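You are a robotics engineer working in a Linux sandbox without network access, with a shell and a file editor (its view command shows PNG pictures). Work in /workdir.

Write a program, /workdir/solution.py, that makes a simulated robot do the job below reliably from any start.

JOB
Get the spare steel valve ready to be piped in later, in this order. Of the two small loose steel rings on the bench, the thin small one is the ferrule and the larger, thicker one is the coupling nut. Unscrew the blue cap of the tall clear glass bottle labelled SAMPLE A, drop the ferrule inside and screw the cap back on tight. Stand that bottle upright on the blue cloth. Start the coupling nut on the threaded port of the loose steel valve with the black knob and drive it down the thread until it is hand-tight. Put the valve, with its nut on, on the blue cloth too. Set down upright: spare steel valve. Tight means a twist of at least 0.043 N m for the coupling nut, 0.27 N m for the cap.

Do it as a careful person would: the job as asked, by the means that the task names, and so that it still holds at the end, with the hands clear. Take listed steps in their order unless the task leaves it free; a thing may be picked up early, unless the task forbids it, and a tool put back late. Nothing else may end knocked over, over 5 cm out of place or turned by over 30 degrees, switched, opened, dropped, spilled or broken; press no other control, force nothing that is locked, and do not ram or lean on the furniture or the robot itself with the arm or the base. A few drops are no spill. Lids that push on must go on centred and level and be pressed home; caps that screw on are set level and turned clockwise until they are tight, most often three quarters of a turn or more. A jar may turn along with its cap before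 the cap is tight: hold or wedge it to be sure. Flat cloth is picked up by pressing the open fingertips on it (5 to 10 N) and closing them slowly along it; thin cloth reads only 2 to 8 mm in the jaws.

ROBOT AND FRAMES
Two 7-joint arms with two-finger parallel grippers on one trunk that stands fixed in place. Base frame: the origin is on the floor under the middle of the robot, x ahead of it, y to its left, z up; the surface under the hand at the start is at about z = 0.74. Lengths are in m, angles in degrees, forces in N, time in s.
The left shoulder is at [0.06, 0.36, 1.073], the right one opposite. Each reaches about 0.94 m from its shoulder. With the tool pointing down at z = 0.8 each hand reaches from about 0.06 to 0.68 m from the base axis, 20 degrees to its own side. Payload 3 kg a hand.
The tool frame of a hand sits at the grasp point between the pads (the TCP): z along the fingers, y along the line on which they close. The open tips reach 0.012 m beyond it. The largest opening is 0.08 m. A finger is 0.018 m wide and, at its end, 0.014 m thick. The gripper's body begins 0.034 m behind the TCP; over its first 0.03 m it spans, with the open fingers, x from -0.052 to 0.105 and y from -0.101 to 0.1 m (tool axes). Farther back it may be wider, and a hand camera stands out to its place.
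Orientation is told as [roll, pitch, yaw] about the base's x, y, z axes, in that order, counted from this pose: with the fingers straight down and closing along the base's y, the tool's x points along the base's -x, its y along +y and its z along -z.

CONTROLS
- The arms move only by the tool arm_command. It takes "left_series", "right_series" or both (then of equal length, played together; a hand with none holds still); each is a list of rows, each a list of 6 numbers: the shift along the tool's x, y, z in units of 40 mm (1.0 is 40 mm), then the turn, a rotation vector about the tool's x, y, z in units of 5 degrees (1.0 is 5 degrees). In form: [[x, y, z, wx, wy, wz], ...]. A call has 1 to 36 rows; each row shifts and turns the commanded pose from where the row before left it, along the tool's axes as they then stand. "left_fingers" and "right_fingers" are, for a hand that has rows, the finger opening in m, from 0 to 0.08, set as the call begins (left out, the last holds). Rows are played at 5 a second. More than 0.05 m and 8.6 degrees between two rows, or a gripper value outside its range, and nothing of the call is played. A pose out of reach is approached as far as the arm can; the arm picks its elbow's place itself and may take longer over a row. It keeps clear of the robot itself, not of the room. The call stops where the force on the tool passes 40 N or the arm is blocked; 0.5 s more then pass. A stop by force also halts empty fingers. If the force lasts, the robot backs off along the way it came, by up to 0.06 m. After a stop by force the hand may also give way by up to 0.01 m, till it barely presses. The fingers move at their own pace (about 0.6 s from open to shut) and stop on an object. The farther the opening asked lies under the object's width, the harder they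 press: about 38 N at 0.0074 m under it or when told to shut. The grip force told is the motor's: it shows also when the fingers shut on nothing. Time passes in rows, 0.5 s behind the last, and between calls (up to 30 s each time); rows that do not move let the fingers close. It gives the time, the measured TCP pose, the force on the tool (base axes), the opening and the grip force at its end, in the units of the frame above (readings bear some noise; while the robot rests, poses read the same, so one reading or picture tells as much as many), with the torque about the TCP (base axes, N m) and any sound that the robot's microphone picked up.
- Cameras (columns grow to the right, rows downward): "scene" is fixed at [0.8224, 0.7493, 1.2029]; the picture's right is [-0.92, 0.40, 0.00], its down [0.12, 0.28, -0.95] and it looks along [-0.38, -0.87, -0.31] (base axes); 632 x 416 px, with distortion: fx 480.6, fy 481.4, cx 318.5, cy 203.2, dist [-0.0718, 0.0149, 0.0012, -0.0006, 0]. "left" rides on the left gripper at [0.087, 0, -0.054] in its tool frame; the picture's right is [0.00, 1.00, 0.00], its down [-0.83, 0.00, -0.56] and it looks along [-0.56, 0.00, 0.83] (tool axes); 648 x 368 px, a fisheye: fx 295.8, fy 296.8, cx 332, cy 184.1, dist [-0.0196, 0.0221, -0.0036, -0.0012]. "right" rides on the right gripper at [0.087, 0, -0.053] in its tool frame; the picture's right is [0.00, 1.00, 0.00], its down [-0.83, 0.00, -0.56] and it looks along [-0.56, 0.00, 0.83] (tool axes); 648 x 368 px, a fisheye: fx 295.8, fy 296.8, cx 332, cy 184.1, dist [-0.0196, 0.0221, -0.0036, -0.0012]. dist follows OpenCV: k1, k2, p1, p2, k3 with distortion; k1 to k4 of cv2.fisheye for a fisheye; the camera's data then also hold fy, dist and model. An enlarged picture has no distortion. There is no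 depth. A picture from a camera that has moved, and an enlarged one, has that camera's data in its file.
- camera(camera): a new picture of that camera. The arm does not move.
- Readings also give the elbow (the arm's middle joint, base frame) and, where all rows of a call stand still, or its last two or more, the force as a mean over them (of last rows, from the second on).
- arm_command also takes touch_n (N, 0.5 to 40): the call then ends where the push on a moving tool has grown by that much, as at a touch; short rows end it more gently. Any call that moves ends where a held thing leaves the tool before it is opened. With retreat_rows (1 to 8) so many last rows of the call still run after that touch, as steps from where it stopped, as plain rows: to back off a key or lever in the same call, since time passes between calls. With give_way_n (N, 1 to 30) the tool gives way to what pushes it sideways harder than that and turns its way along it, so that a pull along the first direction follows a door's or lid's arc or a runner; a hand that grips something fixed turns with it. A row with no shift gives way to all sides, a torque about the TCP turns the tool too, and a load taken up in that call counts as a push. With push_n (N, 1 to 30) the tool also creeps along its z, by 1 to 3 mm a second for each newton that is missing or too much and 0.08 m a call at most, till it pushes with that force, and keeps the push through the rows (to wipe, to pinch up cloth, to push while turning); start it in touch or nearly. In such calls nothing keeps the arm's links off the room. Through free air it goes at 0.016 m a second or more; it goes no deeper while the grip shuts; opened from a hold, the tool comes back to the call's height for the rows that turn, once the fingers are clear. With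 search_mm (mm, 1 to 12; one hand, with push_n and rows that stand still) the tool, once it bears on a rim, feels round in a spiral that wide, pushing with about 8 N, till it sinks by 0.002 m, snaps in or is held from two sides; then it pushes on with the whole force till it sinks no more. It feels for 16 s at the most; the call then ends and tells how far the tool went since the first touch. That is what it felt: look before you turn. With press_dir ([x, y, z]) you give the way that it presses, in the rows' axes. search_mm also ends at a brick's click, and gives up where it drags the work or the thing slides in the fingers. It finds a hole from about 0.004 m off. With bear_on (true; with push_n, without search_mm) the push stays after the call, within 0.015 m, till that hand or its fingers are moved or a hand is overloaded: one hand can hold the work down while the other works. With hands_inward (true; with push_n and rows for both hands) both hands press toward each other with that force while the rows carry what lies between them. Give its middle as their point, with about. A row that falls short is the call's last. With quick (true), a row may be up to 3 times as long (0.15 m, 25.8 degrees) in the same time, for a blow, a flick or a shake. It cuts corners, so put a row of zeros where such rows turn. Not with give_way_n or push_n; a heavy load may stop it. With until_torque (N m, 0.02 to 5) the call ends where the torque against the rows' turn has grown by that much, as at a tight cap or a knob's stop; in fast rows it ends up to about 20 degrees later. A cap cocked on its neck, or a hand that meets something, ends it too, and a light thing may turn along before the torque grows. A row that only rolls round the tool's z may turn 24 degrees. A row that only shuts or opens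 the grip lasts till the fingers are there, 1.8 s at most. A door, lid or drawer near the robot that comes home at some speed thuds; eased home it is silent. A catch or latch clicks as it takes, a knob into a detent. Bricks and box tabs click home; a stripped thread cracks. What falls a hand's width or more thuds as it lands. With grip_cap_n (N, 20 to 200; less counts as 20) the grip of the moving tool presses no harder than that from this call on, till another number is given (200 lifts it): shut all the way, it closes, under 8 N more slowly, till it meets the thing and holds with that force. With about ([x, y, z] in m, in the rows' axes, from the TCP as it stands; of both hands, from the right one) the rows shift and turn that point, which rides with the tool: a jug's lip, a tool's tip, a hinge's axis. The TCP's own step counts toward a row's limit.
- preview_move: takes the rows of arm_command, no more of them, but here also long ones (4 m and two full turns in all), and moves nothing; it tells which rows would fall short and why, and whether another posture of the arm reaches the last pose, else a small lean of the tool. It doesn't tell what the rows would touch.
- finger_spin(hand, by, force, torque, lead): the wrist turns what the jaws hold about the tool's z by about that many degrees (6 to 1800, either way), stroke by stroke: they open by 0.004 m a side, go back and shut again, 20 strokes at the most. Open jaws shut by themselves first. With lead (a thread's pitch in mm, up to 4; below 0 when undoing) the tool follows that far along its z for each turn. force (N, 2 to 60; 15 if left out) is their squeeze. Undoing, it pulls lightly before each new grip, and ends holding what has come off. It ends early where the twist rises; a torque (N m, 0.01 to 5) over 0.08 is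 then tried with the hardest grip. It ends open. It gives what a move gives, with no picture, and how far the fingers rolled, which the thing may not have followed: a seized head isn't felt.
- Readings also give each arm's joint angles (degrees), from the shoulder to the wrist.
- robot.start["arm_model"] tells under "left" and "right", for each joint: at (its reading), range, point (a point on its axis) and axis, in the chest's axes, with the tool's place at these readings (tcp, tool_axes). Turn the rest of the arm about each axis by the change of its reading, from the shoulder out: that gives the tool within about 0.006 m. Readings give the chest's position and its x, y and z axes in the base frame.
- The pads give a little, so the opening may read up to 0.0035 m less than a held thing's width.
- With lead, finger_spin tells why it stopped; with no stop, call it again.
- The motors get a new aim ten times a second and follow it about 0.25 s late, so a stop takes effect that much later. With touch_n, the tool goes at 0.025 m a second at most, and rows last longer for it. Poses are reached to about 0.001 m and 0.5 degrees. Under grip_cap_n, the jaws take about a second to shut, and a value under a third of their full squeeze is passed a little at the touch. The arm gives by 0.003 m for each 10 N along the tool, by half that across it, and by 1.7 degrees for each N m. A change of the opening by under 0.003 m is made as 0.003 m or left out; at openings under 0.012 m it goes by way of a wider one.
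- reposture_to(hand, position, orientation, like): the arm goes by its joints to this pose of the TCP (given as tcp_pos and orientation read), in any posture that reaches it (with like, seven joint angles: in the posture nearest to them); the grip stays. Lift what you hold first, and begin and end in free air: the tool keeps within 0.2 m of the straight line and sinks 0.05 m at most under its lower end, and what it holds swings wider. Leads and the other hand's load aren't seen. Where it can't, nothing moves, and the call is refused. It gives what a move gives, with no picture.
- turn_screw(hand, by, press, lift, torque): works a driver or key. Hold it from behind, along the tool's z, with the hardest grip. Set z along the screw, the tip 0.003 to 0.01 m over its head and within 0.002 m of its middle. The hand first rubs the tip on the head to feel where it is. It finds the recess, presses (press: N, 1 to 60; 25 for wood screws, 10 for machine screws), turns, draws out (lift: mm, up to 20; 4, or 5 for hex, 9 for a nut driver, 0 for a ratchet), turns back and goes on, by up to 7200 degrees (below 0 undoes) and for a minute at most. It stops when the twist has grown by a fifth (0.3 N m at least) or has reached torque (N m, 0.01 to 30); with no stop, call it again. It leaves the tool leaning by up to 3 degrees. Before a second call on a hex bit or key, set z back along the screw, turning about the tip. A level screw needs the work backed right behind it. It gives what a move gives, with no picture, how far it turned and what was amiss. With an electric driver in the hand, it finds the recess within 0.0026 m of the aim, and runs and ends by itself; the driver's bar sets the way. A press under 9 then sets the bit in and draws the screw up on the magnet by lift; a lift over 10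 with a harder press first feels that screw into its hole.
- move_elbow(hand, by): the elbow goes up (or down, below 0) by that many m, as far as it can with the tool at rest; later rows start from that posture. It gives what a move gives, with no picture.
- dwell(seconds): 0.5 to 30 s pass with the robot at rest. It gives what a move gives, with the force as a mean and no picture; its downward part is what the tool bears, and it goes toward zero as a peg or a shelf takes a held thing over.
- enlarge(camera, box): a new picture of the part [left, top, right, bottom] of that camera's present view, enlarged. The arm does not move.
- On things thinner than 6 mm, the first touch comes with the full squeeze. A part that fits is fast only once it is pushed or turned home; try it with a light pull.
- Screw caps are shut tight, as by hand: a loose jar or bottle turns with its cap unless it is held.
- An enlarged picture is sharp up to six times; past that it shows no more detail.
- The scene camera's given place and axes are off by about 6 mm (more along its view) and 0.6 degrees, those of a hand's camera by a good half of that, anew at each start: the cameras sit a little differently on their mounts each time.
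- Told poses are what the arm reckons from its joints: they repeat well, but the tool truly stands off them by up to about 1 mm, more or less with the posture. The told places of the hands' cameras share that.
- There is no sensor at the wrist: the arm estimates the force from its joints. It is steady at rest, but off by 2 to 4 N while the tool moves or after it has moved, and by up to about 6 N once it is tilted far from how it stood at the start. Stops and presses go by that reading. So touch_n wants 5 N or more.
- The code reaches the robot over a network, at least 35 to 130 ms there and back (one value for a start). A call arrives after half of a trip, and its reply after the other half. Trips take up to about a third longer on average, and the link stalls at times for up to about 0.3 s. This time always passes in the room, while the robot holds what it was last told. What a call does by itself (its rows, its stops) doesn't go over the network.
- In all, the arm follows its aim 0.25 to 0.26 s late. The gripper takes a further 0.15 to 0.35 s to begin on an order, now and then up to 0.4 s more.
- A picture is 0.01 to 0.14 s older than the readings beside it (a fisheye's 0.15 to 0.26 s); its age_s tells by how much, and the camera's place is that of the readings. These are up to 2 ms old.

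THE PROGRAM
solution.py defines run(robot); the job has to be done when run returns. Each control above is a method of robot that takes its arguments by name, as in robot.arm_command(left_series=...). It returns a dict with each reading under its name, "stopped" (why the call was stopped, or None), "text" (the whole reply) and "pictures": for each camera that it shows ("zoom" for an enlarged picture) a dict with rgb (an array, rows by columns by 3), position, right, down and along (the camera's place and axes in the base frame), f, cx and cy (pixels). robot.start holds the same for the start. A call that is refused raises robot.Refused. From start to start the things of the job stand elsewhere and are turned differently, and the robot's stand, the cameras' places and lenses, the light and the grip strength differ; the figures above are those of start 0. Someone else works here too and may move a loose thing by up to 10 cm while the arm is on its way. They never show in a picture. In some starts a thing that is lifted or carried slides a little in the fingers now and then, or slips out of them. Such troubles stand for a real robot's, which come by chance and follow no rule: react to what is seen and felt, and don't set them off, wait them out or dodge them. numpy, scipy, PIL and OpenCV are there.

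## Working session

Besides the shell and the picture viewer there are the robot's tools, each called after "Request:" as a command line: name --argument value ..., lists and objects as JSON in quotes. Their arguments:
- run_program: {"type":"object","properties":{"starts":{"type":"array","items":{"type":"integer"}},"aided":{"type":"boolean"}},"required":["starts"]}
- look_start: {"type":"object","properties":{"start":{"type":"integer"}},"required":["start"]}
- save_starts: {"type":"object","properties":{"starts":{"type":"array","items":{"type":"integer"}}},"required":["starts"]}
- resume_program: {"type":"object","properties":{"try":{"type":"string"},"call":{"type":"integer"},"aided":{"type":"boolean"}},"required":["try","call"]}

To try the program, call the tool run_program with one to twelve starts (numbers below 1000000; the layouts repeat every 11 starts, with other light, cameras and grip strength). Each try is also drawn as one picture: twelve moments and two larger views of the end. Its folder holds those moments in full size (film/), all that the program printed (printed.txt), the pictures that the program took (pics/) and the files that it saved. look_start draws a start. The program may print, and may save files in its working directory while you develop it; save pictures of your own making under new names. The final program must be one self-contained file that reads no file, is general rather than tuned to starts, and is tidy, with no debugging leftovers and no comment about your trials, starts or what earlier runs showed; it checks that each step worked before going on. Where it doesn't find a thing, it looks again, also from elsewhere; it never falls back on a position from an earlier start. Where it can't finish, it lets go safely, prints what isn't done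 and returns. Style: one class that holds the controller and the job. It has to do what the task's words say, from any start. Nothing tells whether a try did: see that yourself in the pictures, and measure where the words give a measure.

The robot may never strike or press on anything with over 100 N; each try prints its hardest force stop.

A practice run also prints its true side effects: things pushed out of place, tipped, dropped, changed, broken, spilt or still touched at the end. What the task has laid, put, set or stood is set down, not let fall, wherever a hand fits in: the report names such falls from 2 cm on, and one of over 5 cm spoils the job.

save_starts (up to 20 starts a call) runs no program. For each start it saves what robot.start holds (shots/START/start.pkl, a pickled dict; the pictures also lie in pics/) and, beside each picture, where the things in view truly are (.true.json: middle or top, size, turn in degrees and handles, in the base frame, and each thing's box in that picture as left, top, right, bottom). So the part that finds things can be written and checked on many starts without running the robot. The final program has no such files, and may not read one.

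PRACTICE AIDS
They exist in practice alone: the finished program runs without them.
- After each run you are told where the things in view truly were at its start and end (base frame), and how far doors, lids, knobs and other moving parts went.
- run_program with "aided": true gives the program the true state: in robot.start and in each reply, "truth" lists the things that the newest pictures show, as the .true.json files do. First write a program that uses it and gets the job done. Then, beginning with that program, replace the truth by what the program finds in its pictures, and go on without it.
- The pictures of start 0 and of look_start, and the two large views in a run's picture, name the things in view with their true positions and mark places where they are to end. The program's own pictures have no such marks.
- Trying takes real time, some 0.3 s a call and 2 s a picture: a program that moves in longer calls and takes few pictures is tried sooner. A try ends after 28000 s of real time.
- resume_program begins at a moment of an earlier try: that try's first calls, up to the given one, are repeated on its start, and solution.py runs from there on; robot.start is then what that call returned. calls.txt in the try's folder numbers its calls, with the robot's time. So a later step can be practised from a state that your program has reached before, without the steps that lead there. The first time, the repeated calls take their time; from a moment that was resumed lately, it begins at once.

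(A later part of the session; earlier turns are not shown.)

View /workdir/v/s.png

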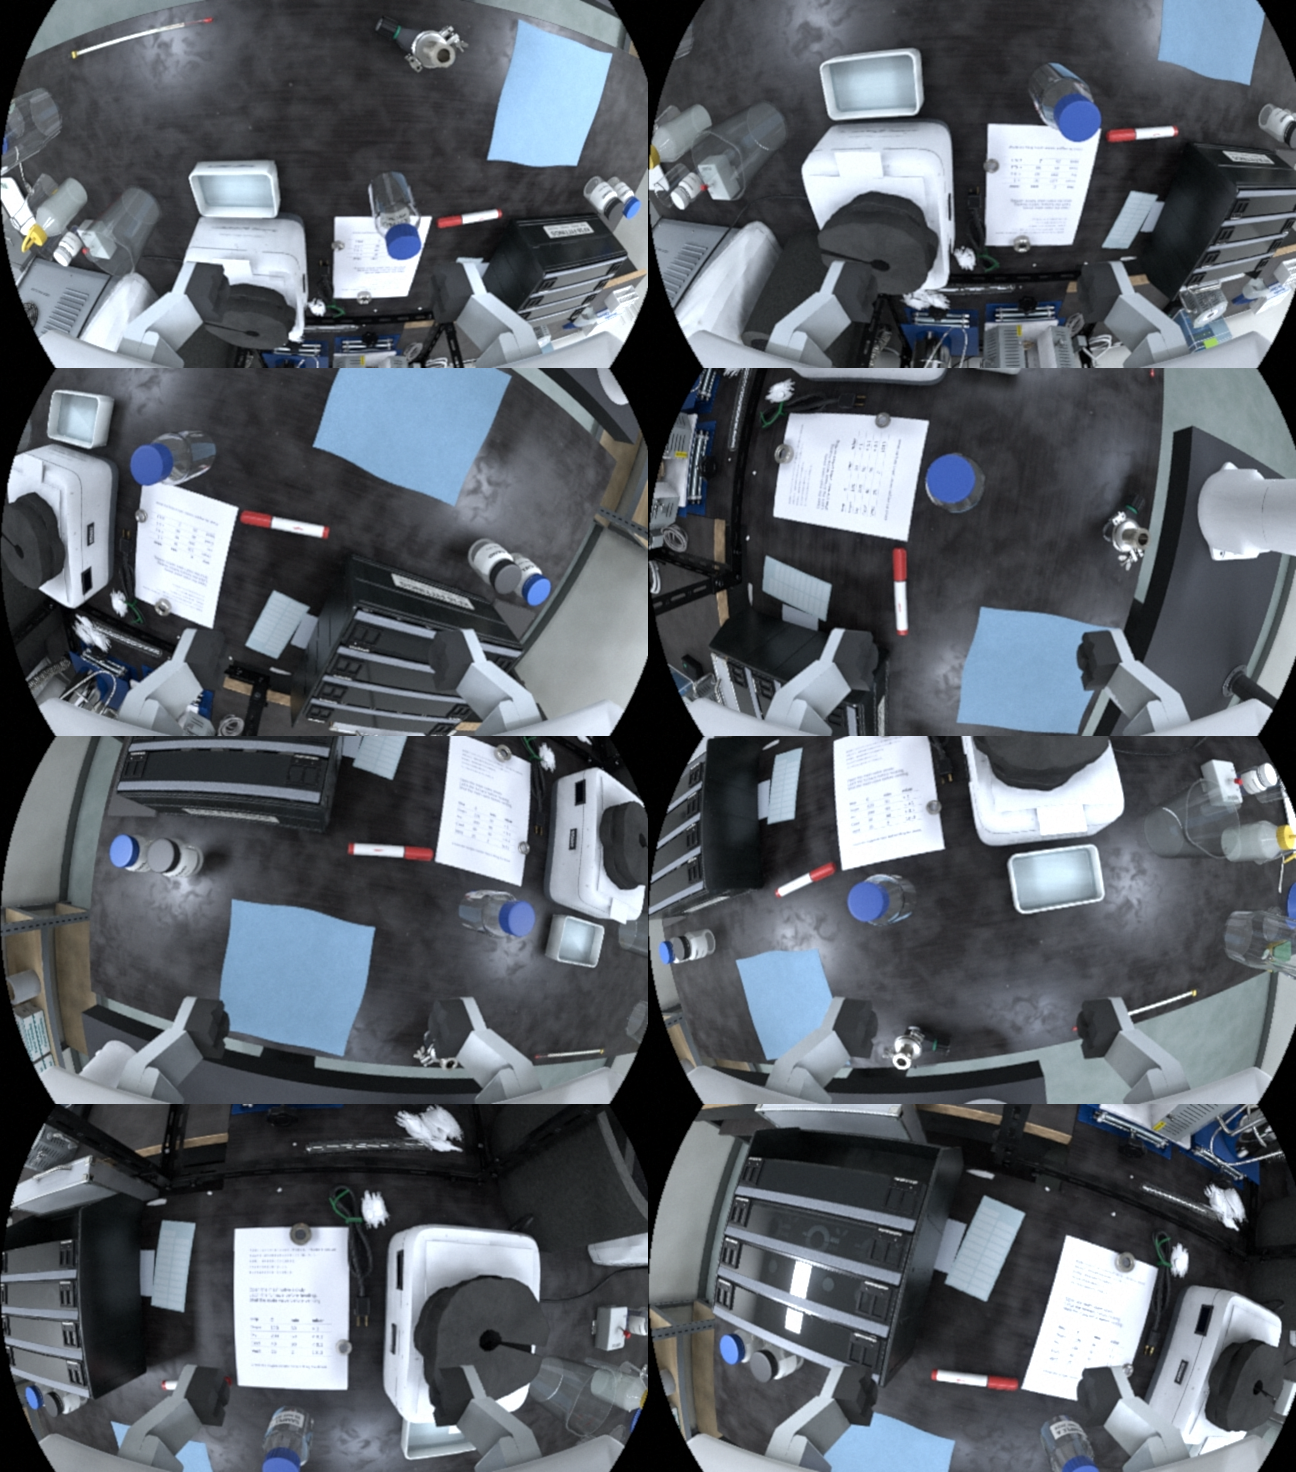

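View /workdir/v/t.png

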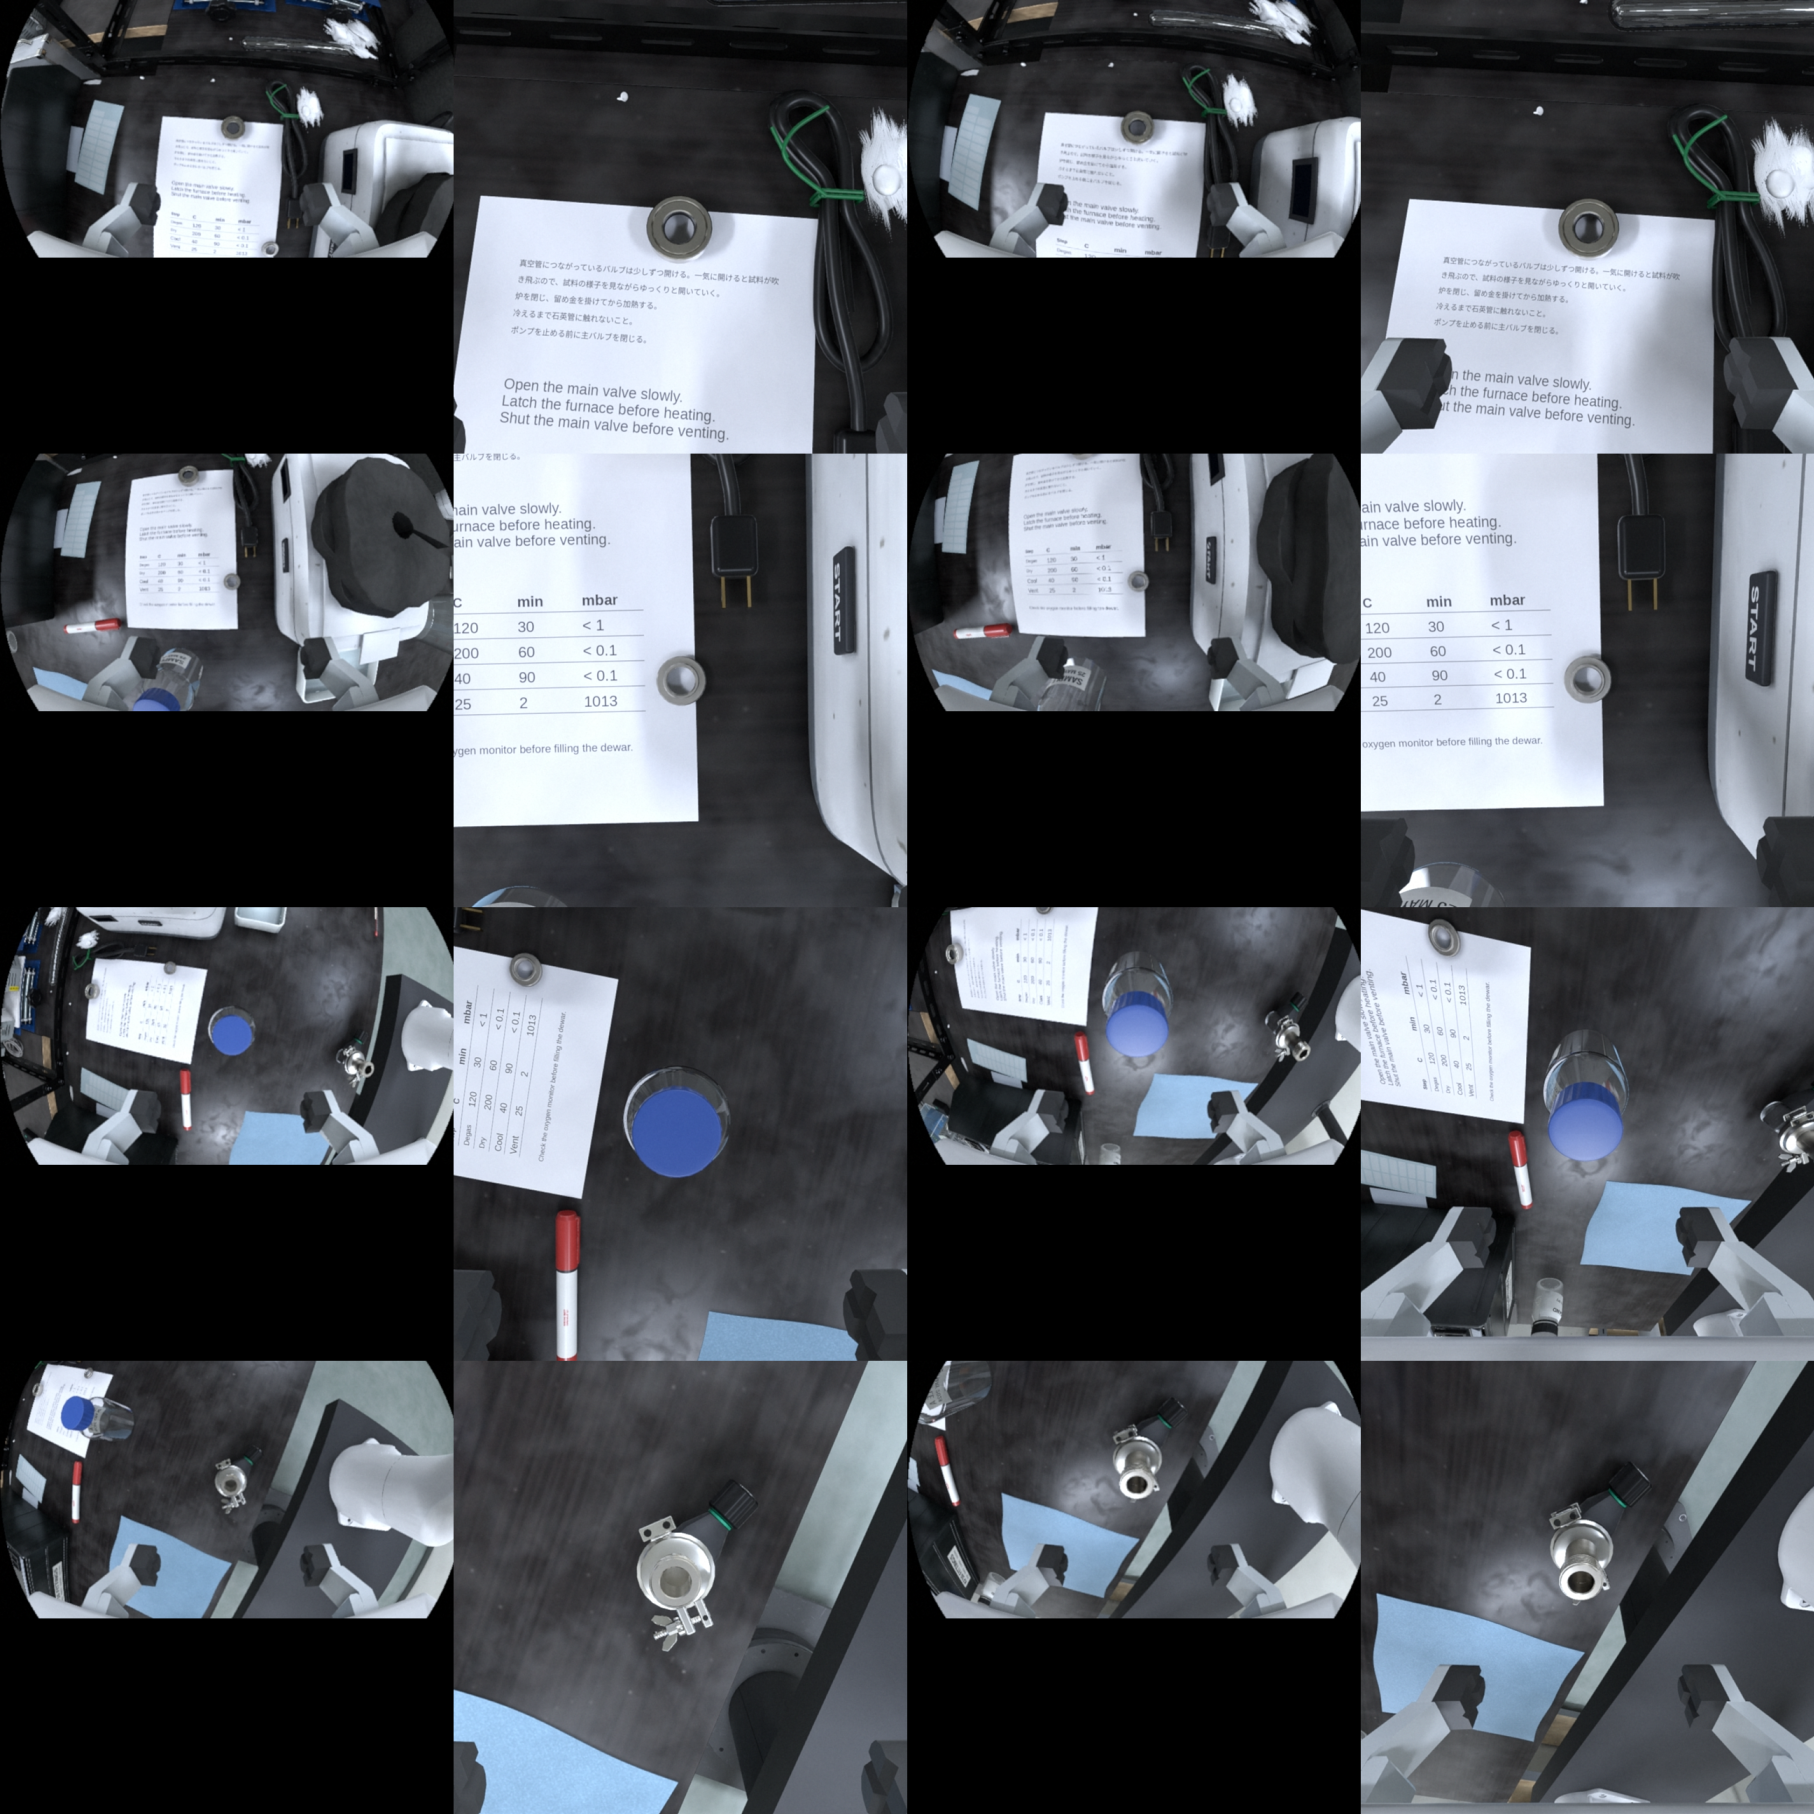

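Request:
run_program --starts '[0,1,2,4,5,6,7,8,9,10]' --aided true

```text
start 0: the program ran to its end; ended at 57 s after 56 calls; force stops 0; side effects: none; picture: runs/019_start0/film.png
truly, at the start (base frame, m): lab bottle middle [0.595, -0.219, 0.808], turned 124.0 degrees; steel ferrule middle [0.782, -0.204, 0.744], turned -31.0 degrees; wiping cloth middle [0.417, 0.148, 0.741], its own corners [[0.295, 0.274, 0.741], [0.29, 0.035, 0.741], [0.531, 0.028, 0.741], [0.536, 0.267, 0.741]], 100% lying open; spare angle valve middle [0.468, -0.358, 0.79], turned -130.0 degrees; cap middle [0.595, -0.219, 0.869], turned 124.0 degrees; front organiser lid middle [0.697, 0.277, 0.896], turned to -0.0 degrees (shut 0.0, open 100.0); second organiser lid middle [0.754, 0.277, 0.896], turned to -0.0 degrees (shut 0.0, open 100.0); slit foam collar middle [0.765, -0.387, 0.907]; spare valve knob middle [0.501, -0.314, 0.764], turned to -0.0 degrees (shut 0.0, open 180.0); foam pad middle [0.762, -0.384, 0.882]; lid middle [0.59, 0.36, 0.829], turned -90.0 degrees; ultrasonic cleaner lid middle [0.762, -0.396, 0.867], turned to -0.0 degrees (shut 0.0, open 100.0); soapy water tray middle [0.578, -0.4, 0.761], turned -90.0 degrees; third organiser lid middle [0.811, 0.277, 0.896], turned to -0.0 degrees (shut 0.0, open 100.0); marker pen middle [0.655, 0.025, 0.749], turned -82.0 degrees; silica sand jar middle [0.59, 0.36, 0.786], turned -90.0 degrees
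truly, at the end (base frame, m): lab bottle middle [0.595, -0.219, 0.808], turned 124.0 degrees; steel ferrule middle [0.782, -0.204, 0.744], turned -31.0 degrees; wiping cloth middle [0.417, 0.148, 0.741], its own corners [[0.295, 0.274, 0.741], [0.29, 0.035, 0.741], [0.531, 0.028, 0.741], [0.536, 0.267, 0.741]], 100% lying open; spare angle valve middle [0.468, -0.358, 0.79], turned -130.0 degrees; spare valve knob middle [0.501, -0.314, 0.764], turned to -0.0 degrees (shut 0.0, open 180.0); cap middle [0.595, -0.219, 0.869], turned 124.0 degrees; soapy water tray middle [0.578, -0.4, 0.761], turned -90.0 degrees; foam pad middle [0.762, -0.384, 0.882]; slit foam collar middle [0.765, -0.387, 0.907]; ultrasonic cleaner lid middle [0.762, -0.396, 0.867], turned to -0.0 degrees (shut 0.0, open 100.0); lab thermometer middle [0.31, -0.55, 0.745], turned -90.0 degrees; ultrasonic cleaner start key middle [0.754, -0.293, 0.815], slid to -0.0 (shut 0.0, open 0.002); ultrasonic cleaner middle [0.771, -0.394, 0.802], turned -92.0 degrees; measuring jug middle [0.64, -0.65, 0.812], turned -70.0 degrees; spare lead plug middle [0.784, -0.258, 0.748], turned -90.0 degrees; lid middle [0.59, 0.44, 0.829], turned -90.0 degrees
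truly, parts that move: front organiser lid turns from 0 (shut) to 100 (open) degrees: -0 at the start, -0 to -0 on the way, -0 at the end; second organiser lid turns from 0 (shut) to 100 (open) degrees: -0 at the start, -0 to -0 on the way, -0 at the end; spare valve knob turns from 0 (shut) to 180 (open) degrees: -0 at the start, -0 to -0 on the way, -0 at the end; ultrasonic cleaner lid turns from 0 (shut) to 100 (open) degrees: -0 at the start, -0 to -0 on the way, -0 at the end; third organiser lid turns from 0 (shut) to 100 (open) degrees: -0 at the start, -0 to -0 on the way, -0 at the end; ultrasonic cleaner start key slides from 0 (shut) to 2 (open) mm: -0 at the start, -0 to -0 on the way, -0 at the end; lower rod holder bolt turns from 0 (shut) to 360 (open) degrees: 0 at the start, 0 to 0 on the way, 0 at the end; lower rod holder slides from 0 (shut) to 170 (open) mm: 0 at the start, 0 to 0 on the way, 0 at the end
8, 138.2, -20.0, 35.6, -137.4]
[20.7] right go [ 0.48 -0.42  1.12] -> [0.4801, -0.4208, 1.1203] [-0.2, 27.7, 170.1] F [0.2, 1.6, 2.5] T [-0.14, 0.12, -0.02] w 0.0799 0.1 q [14.6, -40.0, -22.8, 154.9, -26.5, 37.1, -159.2]
[23.8] right go [ 0.74 -0.36  1.1 ] -> [0.7405, -0.3595, 1.1008] [-0.1, 31.9, -179.9] F [-0.8, 1.1, 0.5] T [-0.21, -0.14, -0.06] w 0.0799 0.0 q [30.1, 10.4, -30.9, 114.3, 11.4, 25.2, -187.8]
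[26.9] right go [ 0.72 -0.1   1.1 ] -> [0.7194, -0.1003, 1.0999] [0.2, 31.7, -165.1] F [0.4, -1.1, 1.9] T [-0.03, -0.01, 0.14] w 0.0799 0.2 q [44.0, 14.9, -23.5, 107.7, 3.3, 27.2, -174.5]
[30.5] right go [ 0.8245 -0.1825  0.9312] -> [0.8253, -0.1813, 0.9314] [-0.2, 45.2, -167.1] F [1.2, 1.5, 1.4] T [-0.2, 0.02, -0.12] w 0.0799 0.1 q [14.1, 40.8, 0.0, 99.5, 6.5, -5.5, -185.7]
[33.0] right go [ 0.8394 -0.1791  0.8526] -> [0.8394, -0.179, 0.8524] [0.1, 45.1, -166.7] F [0.9, 1.3, -0.3] T [-0.27, -0.02, 0.02] w 0.0799 0.1 q [13.1, 52.4, 0.7, 91.9, 3.7, -9.4, -183.9]
[36.3] right go [ 0.7405 -0.213   0.9518] -> [0.7414, -0.2137, 0.9516] [0.1, 34.0, -168.1] F [-0.6, 0.8, 1.1] T [-0.22, -0.04, -0.12] w 0.0799 0.1 q [15.6, 24.7, -3.0, 117.3, 5.5, 4.0, -184.0]
[38.7] right go [ 0.7636 -0.208   0.8965] -> [0.7634, -0.2082, 0.8966] [-0.3, 24.9, -168.0] F [-0.5, 1.3, 1.0] T [-0.13, -0.15, -0.05] w 0.0799 0.1 q [14.4, 33.7, -2.1, 106.6, 4.2, 14.8, -183.0]
[43.7] right go [ 0.55 -0.25  1.08] -> [0.5502, -0.2503, 1.0808] [0.0, -0.1, 100.0] F [0.3, 0.8, 0.8] T [-0.06, -0.04, -0.08] w 0.0799 0.0 q [28.8, -8.5, -15.6, 126.5, -2.5, 61.7, -85.5]
[45.8] right go [ 0.5917 -0.2005  1.0345] -> [0.5907, -0.201, 1.0345] [-0.1, 25.4, 100.0] F [-1.7, -0.2, 1.1] T [0.05, -0.24, 0.13] w 0.0799 0.0 q [32.8, 6.7, -9.1, 116.3, -26.1, 65.7, -63.7]
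[49.1] right go [ 0.5945 -0.216   0.9535] -> [0.5942, -0.215, 0.9526] [0.0, -0.1, 100.3] F [-0.9, -0.4, 0.1] T [-0.06, -0.15, 0.12] w 0.0799 0.0 q [23.8, 9.8, -8.8, 124.9, 2.3, 45.5, -86.7]
[51.8] right go [ 0.5  -0.3   1.05] -> [0.5, -0.3, 1.0498] [0.1, -0.1, 99.8] F [0.0, 0.4, -0.3] T [0.04, -0.04, 0.05] w 0.0799 0.1 q [22.9, -16.9, -14.7, 139.7, -4.9, 56.9, -88.2]
[53.4] right go [ 0.4679 -0.3423  1.0123] -> [0.4681, -0.3419, 1.0135] [-0.4, 25.0, 90.1] F [-0.9, 0.6, 2.2] T [0.06, -0.09, 0.2] w 0.0799 0.1 q [16.6, -16.8, -4.9, 146.2, -30.5, 59.5, -60.3]
[55.9] right go [ 0.468  -0.3578  0.9156] -> [0.4675, -0.3584, 0.9158] [0.2, 0.0, 90.2] F [-0.4, 1.5, 1.4] T [-0.26, -0.18, 0.06] w 0.0799 0.1 q [18.5, -8.2, -19.0, 154.1, -4.8, 33.9, -86.6]

start 1: the program ran to its end; ended at 60 s after 56 calls; force stops 0; side effects: none; picture: runs/019_start1/film.png
truly, at the start (base frame, m): lab bottle middle [0.49, -0.218, 0.808], turned -128.0 degrees; steel ferrule middle [0.853, -0.144, 0.744], turned 164.0 degrees; wiping cloth middle [0.367, 0.098, 0.741], its own corners [[0.244, 0.224, 0.741], [0.24, -0.015, 0.741], [0.481, -0.022, 0.741], [0.486, 0.217, 0.741]], 100% lying open; spare angle valve middle [0.39, -0.497, 0.79], turned -39.0 degrees; slit foam collar middle [0.715, -0.436, 0.907]; front organiser lid middle [0.647, 0.227, 0.896], turned to -0.0 degrees (shut 0.0, open 100.0); cap middle [0.49, -0.218, 0.869], turned -128.0 degrees; spare valve knob middle [0.346, -0.465, 0.764], turned to -0.0 degrees (shut 0.0, open 180.0); foam pad middle [0.712, -0.434, 0.882]; ultrasonic cleaner lid middle [0.712, -0.446, 0.867], turned to -0.0 degrees (shut 0.0, open 100.0); soapy water tray middle [0.528, -0.45, 0.761], turned -90.0 degrees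; second organiser lid middle [0.704, 0.227, 0.896], turned to -0.0 degrees (shut 0.0, open 100.0); third organiser lid middle [0.761, 0.227, 0.896], turned to -0.0 degrees (shut 0.0, open 100.0); measuring jug middle [0.59, -0.7, 0.812], turned -70.0 degrees; ultrasonic cleaner start key middle [0.704, -0.343, 0.815], slid to -0.0 (shut 0.0, open 0.002); lab thermometer middle [0.26, -0.6, 0.745], turned -90.0 degrees
truly, at the end (base frame, m): lab bottle middle [0.49, -0.218, 0.808], turned -128.0 degrees; steel ferrule middle [0.853, -0.144, 0.744], turned 164.0 degrees; wiping cloth middle [0.367, 0.098, 0.741], its own corners [[0.244, 0.224, 0.741], [0.24, -0.015, 0.741], [0.481, -0.022, 0.741], [0.486, 0.217, 0.741]], 100% lying open; spare angle valve middle [0.39, -0.497, 0.79], turned -39.0 degrees; spare valve knob middle [0.346, -0.465, 0.764], turned to -0.0 degrees (shut 0.0, open 180.0); soapy water tray middle [0.528, -0.45, 0.761], turned -90.0 degrees; lab thermometer middle [0.26, -0.6, 0.745], turned -90.0 degrees; measuring jug middle [0.59, -0.7, 0.812], turned -70.0 degrees; cap middle [0.49, -0.218, 0.869], turned -128.0 degrees; ultrasonic cleaner lid middle [0.712, -0.446, 0.867], turned to -0.0 degrees (shut 0.0, open 100.0); foam pad middle [0.712, -0.434, 0.882]; slit foam collar middle [0.715, -0.436, 0.907]; ultrasonic cleaner middle [0.721, -0.444, 0.802], turned -91.0 degrees; ultrasonic cleaner start key middle [0.704, -0.343, 0.815], slid to -0.0 (shut 0.0, open 0.002); lid middle [0.54, 0.39, 0.829], turned -90.0 degrees; lid middle [0.54, 0.31, 0.829], turned -90.0 degrees
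truly, parts that move: front organiser lid turns from 0 (shut) to 100 (open) degrees: -0 at the start, -0 to -0 on the way, -0 at the end; spare valve knob turns from 0 (shut) to 180 (open) degrees: -0 at the start, -0 to -0 on the way, -0 at the end; ultrasonic cleaner lid turns from 0 (shut) to 100 (open) degrees: -0 at the start, -0 to -0 on the way, -0 at the end; second organiser lid turns from 0 (shut) to 100 (open) degrees: -0 at the start, -0 to -0 on the way, -0 at the end; third organiser lid turns from 0 (shut) to 100 (open) degrees: -0 at the start, -0 to -0 on the way, -0 at the end; ultrasonic cleaner start key slides from 0 (shut) to 2 (open) mm: -0 at the start, -0 to -0 on the way, -0 at the end; lower rod holder bolt turns from 0 (shut) to 360 (open) degrees: 0 at the start, 0 to 0 on the way, 0 at the end; lower rod holder slides from 0 (shut) to 170 (open) mm: 0 at the start, 0 to 0 on the way, 0 at the end
5.6, 138.2, -14.0, 35.1, -141.9]
[22.5] right go [ 0.48 -0.42  1.12] -> [0.4808, -0.4206, 1.1206] [-0.4, 28.1, 170.0] F [-0.3, -0.1, 1.2] T [0.19, -0.1, 0.15] w 0.0801 0.0 q [7.1, -38.5, -15.6, 155.6, -18.4, 34.7, -165.1]
[25.9] right go [ 0.74 -0.36  1.1 ] -> [0.7399, -0.3591, 1.0998] [0.1, 31.9, -179.8] F [-1.1, -0.3, 1.0] T [0.1, -0.1, 0.16] w 0.0801 0.0 q [19.7, 9.5, -20.0, 114.6, 6.7, 24.7, -184.6]
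[29.2] right go [ 0.72 -0.1   1.1 ] -> [0.7204, -0.1, 1.0999] [0.0, 31.9, -165.2] F [1.3, 0.2, 0.1] T [-0.11, 0.05, 0.13] w 0.0801 0.1 q [30.9, 14.0, -9.7, 107.7, -3.4, 26.9, -170.1]
[32.5] right go [ 0.7738 -0.229   0.9312] -> [0.7732, -0.2294, 0.9317] [0.3, 45.1, -169.3] F [0.3, -0.7, -0.1] T [0.06, -0.18, 0.06] w 0.0801 0.0 q [10.9, 32.7, -1.0, 114.8, -2.2, -12.5, -178.0]
[35.4] right go [ 0.7888 -0.2262  0.8526] -> [0.7895, -0.227, 0.8522] [-0.2, 44.7, -169.7] F [2.5, 0.5, 0.5] T [0.03, 0.08, -0.02] w 0.0801 0.0 q [10.8, 44.9, -1.4, 107.3, -4.1, -16.9, -175.8]
[38.3] right go [ 0.812  -0.1552  0.9518] -> [0.8121, -0.1545, 0.9521] [0.3, 34.3, -164.9] F [-0.1, 0.9, -0.3] T [-0.01, 0.05, -0.02] w 0.0801 0.1 q [16.9, 36.6, -1.7, 96.8, 1.6, 12.3, -180.7]
[40.8] right go [ 0.8348 -0.1489  0.8965] -> [0.8349, -0.1487, 0.8963] [-0.3, 24.7, -164.8] F [-0.2, 0.1, 0.0] T [0.05, -0.12, 0.13] w 0.0801 0.0 q [15.4, 47.1, -0.2, 82.3, 0.9, 25.8, -180.7]
[46.3] right go [ 0.55 -0.25  1.08] -> [0.5502, -0.2498, 1.082] [0.1, 0.1, 99.8] F [0.6, -0.3, 1.5] T [0.15, -0.02, 0.03] w 0.0801 0.1 q [27.7, -8.3, -14.4, 126.1, -2.5, 62.0, -85.2]
[47.7] right go [ 0.4867 -0.1995  1.0345] -> [0.4868, -0.2005, 1.0344] [-0.3, 25.4, 100.2] F [0.5, -0.7, 2.6] T [0.26, 0.01, 0.12] w 0.0801 0.0 q [31.1, -8.6, -2.0, 134.2, -26.9, 65.5, -57.3]
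[50.6] right go [ 0.4895 -0.215   0.9535] -> [0.4885, -0.2145, 0.9534] [0.4, -0.2, 100.1] F [-1.2, -0.3, 0.6] T [0.2, -0.11, 0.01] w 0.0801 0.1 q [29.6, -5.8, -11.0, 144.5, -1.3, 41.5, -80.5]
[53.5] right go [ 0.5  -0.3   1.05] -> [0.4992, -0.3002, 1.0494] [-0.2, -0.1, 99.7] F [-0.6, 0.4, 0.1] T [0.1, -0.05, 0.06] w 0.0801 0.1 q [26.6, -17.5, -18.2, 140.1, -6.4, 56.5, -86.9]
[55.8] right go [ 0.396  -0.4825  1.0123] -> [0.3965, -0.4826, 1.0128] [-0.2, 25.0, 67.5] F [-0.9, -1.6, 0.4] T [0.3, -0.1, 0.25] w 0.0801 0.0 q [5.9, -26.7, -15.0, 153.9, -34.8, 63.8, -55.7]
[58.7] right go [ 0.3901 -0.4968  0.9156] -> [0.3898, -0.4962, 0.9157] [0.4, 0.2, 67.5] F [-1.0, -1.2, 1.1] T [0.34, -0.12, 0.14] w 0.0801 0.0 q [9.1, -19.1, -35.4, 162.4, -19.4, 35.4, -76.1]

start 2: the program ran to its end; ended at 55 s after 56 calls; force stops 0; side effects: none; picture: runs/019_start2/film.png
truly, at the start (base frame, m): lab bottle middle [0.513, -0.234, 0.808], turned -14.0 degrees; steel ferrule middle [0.726, -0.148, 0.744], turned -108.0 degrees; wiping cloth middle [0.367, 0.098, 0.741], its own corners [[0.245, 0.224, 0.741], [0.24, -0.015, 0.741], [0.481, -0.022, 0.741], [0.486, 0.217, 0.741]], 100% lying open; spare angle valve middle [0.309, -0.197, 0.79], turned -144.0 degrees; slit foam collar middle [0.715, -0.437, 0.907]; foam pad middle [0.712, -0.434, 0.882]; ultrasonic cleaner lid middle [0.712, -0.446, 0.867], turned to -0.0 degrees (shut 0.0, open 100.0); cap middle [0.513, -0.234, 0.869], turned -14.0 degrees; ultrasonic cleaner start key middle [0.704, -0.343, 0.815], slid to -0.0 (shut 0.0, open 0.002); ultrasonic cleaner middle [0.721, -0.444, 0.802], turned -92.0 degrees; soapy water tray middle [0.528, -0.45, 0.761], turned -90.0 degrees; lower rod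 holder bolt middle [0.937, -0.451, 1.075], turned to 0.0 degrees (shut 0.0, open 360.0); lower rod holder middle [0.937, -0.488, 1.078], slid to 0.0 (shut 0.0, open 0.17); spare lead plug middle [0.734, -0.308, 0.748], turned -90.0 degrees; measuring jug middle [0.59, -0.7, 0.812], turned -70.0 degrees; spare valve knob middle [0.352, -0.162, 0.764], turned to -0.0 degrees (shut 0.0, open 180.0)
truly, at the end (base frame, m): lab bottle middle [0.513, -0.234, 0.808], turned -14.0 degrees; steel ferrule middle [0.726, -0.148, 0.744], turned -108.0 degrees; wiping cloth middle [0.367, 0.098, 0.741], its own corners [[0.245, 0.224, 0.741], [0.24, -0.015, 0.741], [0.481, -0.022, 0.741], [0.486, 0.217, 0.741]], 100% lying open; spare angle valve middle [0.309, -0.197, 0.79], turned -144.0 degrees; spare valve knob middle [0.352, -0.162, 0.764], turned to -0.0 degrees (shut 0.0, open 180.0); cap middle [0.513, -0.234, 0.869], turned -14.0 degrees; soapy water tray middle [0.528, -0.45, 0.761], turned -90.0 degrees; lid middle [0.54, 0.39, 0.829], turned -90.0 degrees; marker pen middle [0.605, -0.025, 0.749], turned -82.0 degrees; lid middle [0.54, 0.31, 0.829], turned -90.0 degrees; silica gel jar middle [0.54, 0.39, 0.786], turned -90.0 degrees; ultrasonic cleaner start key middle [0.704, -0.343, 0.815], slid to -0.0 (shut 0.0, open 0.002); silica sand jar middle [0.54, 0.31, 0.786], turned -90.0 degrees; lab thermometer middle [0.26, -0.6, 0.745], turned -90.0 degrees
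truly, parts that move: ultrasonic cleaner lid turns from 0 (shut) to 100 (open) degrees: -0 at the start, -0 to -0 on the way, -0 at the end; ultrasonic cleaner start key slides from 0 (shut) to 2 (open) mm: -0 at the start, -0 to -0 on the way, -0 at the end; lower rod holder bolt turns from 0 (shut) to 360 (open) degrees: 0 at the start, 0 to 0 on the way, 0 at the end; lower rod holder slides from 0 (shut) to 170 (open) mm: 0 at the start, 0 to 0 on the way, 0 at the end; spare valve knob turns from 0 (shut) to 180 (open) degrees: -0 at the start, -0 to -0 on the way, -0 at the end; front organiser lid turns from 0 (shut) to 100 (open) degrees: -0 at the start, -0 to -0 on the way, -0 at the end; second organiser lid turns from 0 (shut) to 100 (open) degrees: -0 at the start, -0 to -0 on the way, -0 at the end; third organiser lid turns from 0 (shut) to 100 (open) degrees: -0 at the start, -0 to -0 on the way, -0 at the end
28.8, -17.5, 9.5, 138.4, -17.7, 35.2, -139.5]
[20.4] right go [ 0.48 -0.42  1.12] -> [0.4802, -0.4209, 1.121] [0.1, 28.2, 170.4] F [0.0, -0.4, 0.6] T [0.01, 0.17, -0.1] w 0.08 0.0 q [9.9, -39.2, -18.3, 155.5, -22.1, 35.4, -162.7]
[23.6] right go [ 0.74 -0.36  1.1 ] -> [0.7411, -0.3601, 1.0996] [-0.3, 31.7, 179.5] F [-0.6, 0.1, 0.8] T [-0.23, -0.05, -0.22] w 0.08 0.1 q [23.6, 10.0, -24.2, 114.1, 8.7, 25.3, -185.6]
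[26.6] right go [ 0.72 -0.1   1.1 ] -> [0.7194, -0.1001, 1.0994] [0.3, 31.8, -165.0] F [-0.8, -0.8, 1.2] T [-0.05, -0.06, -0.07] w 0.08 0.1 q [34.7, 14.1, -13.7, 107.8, -1.9, 26.9, -171.1]
[29.6] right go [ 0.7738 -0.229   0.9312] -> [0.7745, -0.2284, 0.9319] [-0.4, 45.0, -169.7] F [-0.4, 1.2, -0.6] T [-0.1, -0.01, -0.19] w 0.08 0.1 q [8.9, 32.8, 2.8, 114.3, 6.1, -12.1, -186.4]
[31.9] right go [ 0.7888 -0.2262  0.8526] -> [0.7892, -0.226, 0.8525] [0.3, 45.1, -169.1] F [-0.7, 0.7, 1.4] T [-0.1, 0.11, 0.0] w 0.08 0.0 q [9.5, 45.0, 1.7, 107.4, 3.6, -17.4, -184.4]
[34.5] right go [ 0.6856 -0.1609  0.9518] -> [0.6852, -0.16, 0.951] [0.1, 34.2, -162.8] F [-1.2, 1.0, -0.1] T [-0.25, -0.18, -0.29] w 0.08 0.0 q [20.2, 19.4, -2.2, 126.3, 2.0, 0.1, -180.8]
[36.6] right go [ 0.7081 -0.1537  0.8965] -> [0.7079, -0.1539, 0.8965] [0.2, 25.1, -162.3] F [-0.4, 0.2, 1.4] T [0.04, 0.05, -0.24] w 0.08 0.1 q [21.1, 28.5, -3.1, 116.1, 4.7, 10.4, -183.4]
[41.8] right go [ 0.55 -0.25  1.08] -> [0.5518, -0.2506, 1.0807] [0.1, -0.2, 100.2] F [-0.2, 1.5, 0.9] T [-0.13, -0.06, 0.02] w 0.08 0.1 q [27.7, -8.0, -14.7, 126.1, -2.0, 61.8, -86.1]
[43.1] right go [ 0.5097 -0.2155  1.0345] -> [0.5095, -0.2164, 1.0352] [-0.1, 25.1, 100.3] F [0.8, 0.9, -1.2] T [-0.24, -0.06, 0.1] w 0.08 0.0 q [30.3, -6.6, -4.3, 132.0, -27.5, 64.6, -60.0]
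[45.7] right go [ 0.5125 -0.231   0.9535] -> [0.5127, -0.2311, 0.9523] [0.4, 0.1, 99.7] F [-1.5, 1.3, 0.0] T [-0.41, -0.01, -0.02] w 0.08 0.0 q [27.7, -2.8, -11.9, 141.1, -0.9, 42.0, -83.2]
[48.7] right go [ 0.5  -0.3   1.05] -> [0.4992, -0.3001, 1.0487] [-0.2, 0.1, 99.8] F [-0.1, 1.4, 0.5] T [-0.35, -0.03, -0.1] w 0.08 0.1 q [27.3, -17.5, -18.7, 140.1, -6.7, 56.4, -86.8]
[51.4] right go [ 0.3004 -0.1839  1.0123] -> [0.2998, -0.1838, 1.0134] [0.0, 25.0, 123.5] F [0.0, -0.2, -1.2] T [-0.18, -0.18, 0.17] w 0.08 0.1 q [38.5, -39.5, 11.0, 164.1, -19.7, 62.2, -66.5]
[54.0] right go [ 0.3089 -0.1968  0.9156] -> [0.3095, -0.1965, 0.9159] [-0.1, -0.2, 123.3] F [-0.2, 0.8, -0.2] T [-0.14, 0.15, 0.07] w 0.08 0.1 q [40.9, -28.7, -10.2, 173.3, -8.2, 35.2, -84.6]

start 4: the program ran to its end; ended at 59 s after 56 calls; force stops 0; side effects: none; picture: runs/019_start4/film.png
truly, at the start (base frame, m): lab bottle middle [0.504, -0.075, 0.808], turned -55.0 degrees; steel ferrule middle [0.79, -0.121, 0.744], turned 159.0 degrees; wiping cloth middle [0.367, 0.098, 0.741], its own corners [[0.244, 0.224, 0.741], [0.24, -0.015, 0.741], [0.481, -0.022, 0.741], [0.486, 0.217, 0.741]], 100% lying open; spare angle valve middle [0.337, -0.397, 0.79], turned -48.0 degrees; front organiser lid middle [0.647, 0.227, 0.896], turned to -0.0 degrees (shut 0.0, open 100.0); second organiser lid middle [0.704, 0.227, 0.896], turned to -0.0 degrees (shut 0.0, open 100.0); third organiser lid middle [0.761, 0.227, 0.896], turned to -0.0 degrees (shut 0.0, open 100.0); rear organiser lid middle [0.818, 0.227, 0.896], turned to -0.0 degrees (shut 0.0, open 100.0); blank flange middle [0.702, 0.149, 0.834], turned 30.0 degrees; slit foam collar middle [0.715, -0.436, 0.907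]; blank flange middle [0.703, 0.201, 0.834], turned -10.0 degrees; blank flange middle [0.701, 0.253, 0.834], turned -50.0 degrees; flange clamp jaw middle [0.769, 0.142, 0.836], turned to -0.0 degrees (shut 0.0, open 110.0); foam pad middle [0.712, -0.434, 0.882]; flange clamp jaw middle [0.767, 0.23, 0.836], turned to -0.0 degrees (shut 0.0, open 110.0); ultrasonic cleaner lid middle [0.712, -0.446, 0.867], turned to -0.0 degrees (shut 0.0, open 100.0)
truly, at the end (base frame, m): lab bottle middle [0.504, -0.075, 0.808], turned -55.0 degrees; steel ferrule middle [0.79, -0.121, 0.744], turned 159.0 degrees; wiping cloth middle [0.367, 0.098, 0.741], its own corners [[0.244, 0.224, 0.741], [0.24, -0.015, 0.741], [0.481, -0.022, 0.741], [0.486, 0.217, 0.741]], 100% lying open; spare angle valve middle [0.337, -0.397, 0.79], turned -48.0 degrees; spare valve knob middle [0.299, -0.357, 0.764], turned to -0.0 degrees (shut 0.0, open 180.0); soapy water tray middle [0.528, -0.45, 0.761], turned -90.0 degrees; lab thermometer middle [0.26, -0.6, 0.745], turned -90.0 degrees; cap middle [0.504, -0.075, 0.869], turned -55.0 degrees; lid middle [0.54, 0.39, 0.829], turned -90.0 degrees; foam pad middle [0.712, -0.434, 0.882]; slit foam collar middle [0.715, -0.436, 0.907]; ultrasonic cleaner lid middle [0.712, -0.446, 0.867], turned to -0.0 degrees (shut 0.0, open 100.0); ultrasonic cleaner start key middle [0.704, -0.343, 0.815], slid to -0.0 (shut 0.0, open 0.002); lid middle [0.54, 0.31, 0.829], turned -90.0 degrees; measuring jug middle [0.59, -0.7, 0.812], turned -70.0 degrees; ultrasonic cleaner middle [0.721, -0.444, 0.802], turned -91.0 degrees
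truly, parts that move: front organiser lid turns from 0 (shut) to 100 (open) degrees: -0 at the start, -0 to -0 on the way, -0 at the end; second organiser lid turns from 0 (shut) to 100 (open) degrees: -0 at the start, -0 to -0 on the way, -0 at the end; third organiser lid turns from 0 (shut) to 100 (open) degrees: -0 at the start, -0 to -0 on the way, -0 at the end; rear organiser lid turns from 0 (shut) to 100 (open) degrees: -0 at the start, -0 to -0 on the way, -0 at the end; flange clamp jaw turns from 0 (shut) to 110 (open) degrees: -0 at the start, -0 to -0 on the way, -0 at the end; flange clamp jaw turns from 0 (shut) to 110 (open) degrees: -0 at the start, -0 to -0 on the way, -0 at the end; ultrasonic cleaner lid turns from 0 (shut) to 100 (open) degrees: -0 at the start, -0 to -0 on the way, -0 at the end; ultrasonic cleaner start key slides from 0 (shut) to 2 (open) mm: -0 at the start, -0 to -0 on the way, -0 at the end
6, 138.7, -18.1, 34.9, -139.1]
[21.4] right go [ 0.48 -0.42  1.12] -> [0.4808, -0.4198, 1.1195] [-0.1, 27.9, 169.9] F [-0.5, 1.0, -0.6] T [-0.39, 0.14, 0.2] w 0.0802 0.0 q [10.1, -38.8, -18.2, 155.3, -22.1, 35.6, -162.0]
[24.5] right go [ 0.74 -0.36  1.1 ] -> [0.7403, -0.3593, 1.1001] [-0.2, 31.8, -179.9] F [-2.6, 1.5, 0.2] T [-0.47, -0.06, 0.1] w 0.0802 0.0 q [24.1, 9.9, -24.7, 114.3, 9.2, 25.1, -186.5]
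[27.6] right go [ 0.72 -0.1   1.1 ] -> [0.7206, -0.1005, 1.0989] [0.6, 32.2, -164.9] F [-2.8, 0.0, -1.2] T [-0.21, -0.24, 0.11] w 0.0802 0.1 q [35.4, 14.3, -14.4, 107.9, -2.1, 26.4, -171.0]
[31.3] right go [ 0.7738 -0.229   0.9312] -> [0.7737, -0.2274, 0.9311] [-0.4, 44.9, -169.7] F [-1.2, 2.7, 1.0] T [-0.3, 0.13, 0.09] w 0.0802 0.1 q [9.3, 32.8, 2.3, 114.4, 5.8, -12.2, -185.8]
[33.5] right go [ 0.7888 -0.2262  0.8526] -> [0.7887, -0.2277, 0.8533] [0.0, 45.0, -170.0] F [-2.6, 1.8, 2.4] T [-0.4, 0.06, 0.14] w 0.0802 0.1 q [10.1, 44.7, 1.1, 107.6, 3.9, -17.4, -183.7]
[36.2] right go [ 0.7497 -0.1342  0.9518] -> [0.7481, -0.1335, 0.9513] [0.2, 34.0, -161.4] F [-2.8, -0.4, 0.5] T [-0.01, -0.2, 0.13] w 0.0802 0.0 q [20.8, 28.5, -2.3, 110.9, 4.8, 6.7, -184.0]
[38.4] right go [ 0.7721 -0.1269  0.8965] -> [0.772, -0.1263, 0.8963] [-0.1, 24.7, -161.9] F [-0.8, -0.4, -0.2] T [-0.1, -0.12, 0.21] w 0.0802 0.1 q [20.2, 38.2, -2.1, 98.6, 3.3, 18.6, -182.1]
[43.8] right go [ 0.55 -0.25  1.08] -> [0.5489, -0.2504, 1.0786] [-0.2, 0.1, 100.1] F [0.5, -2.6, -0.7] T [0.3, 0.11, 0.01] w 0.0802 0.1 q [30.7, -8.7, -17.4, 127.0, -3.0, 61.2, -85.1]
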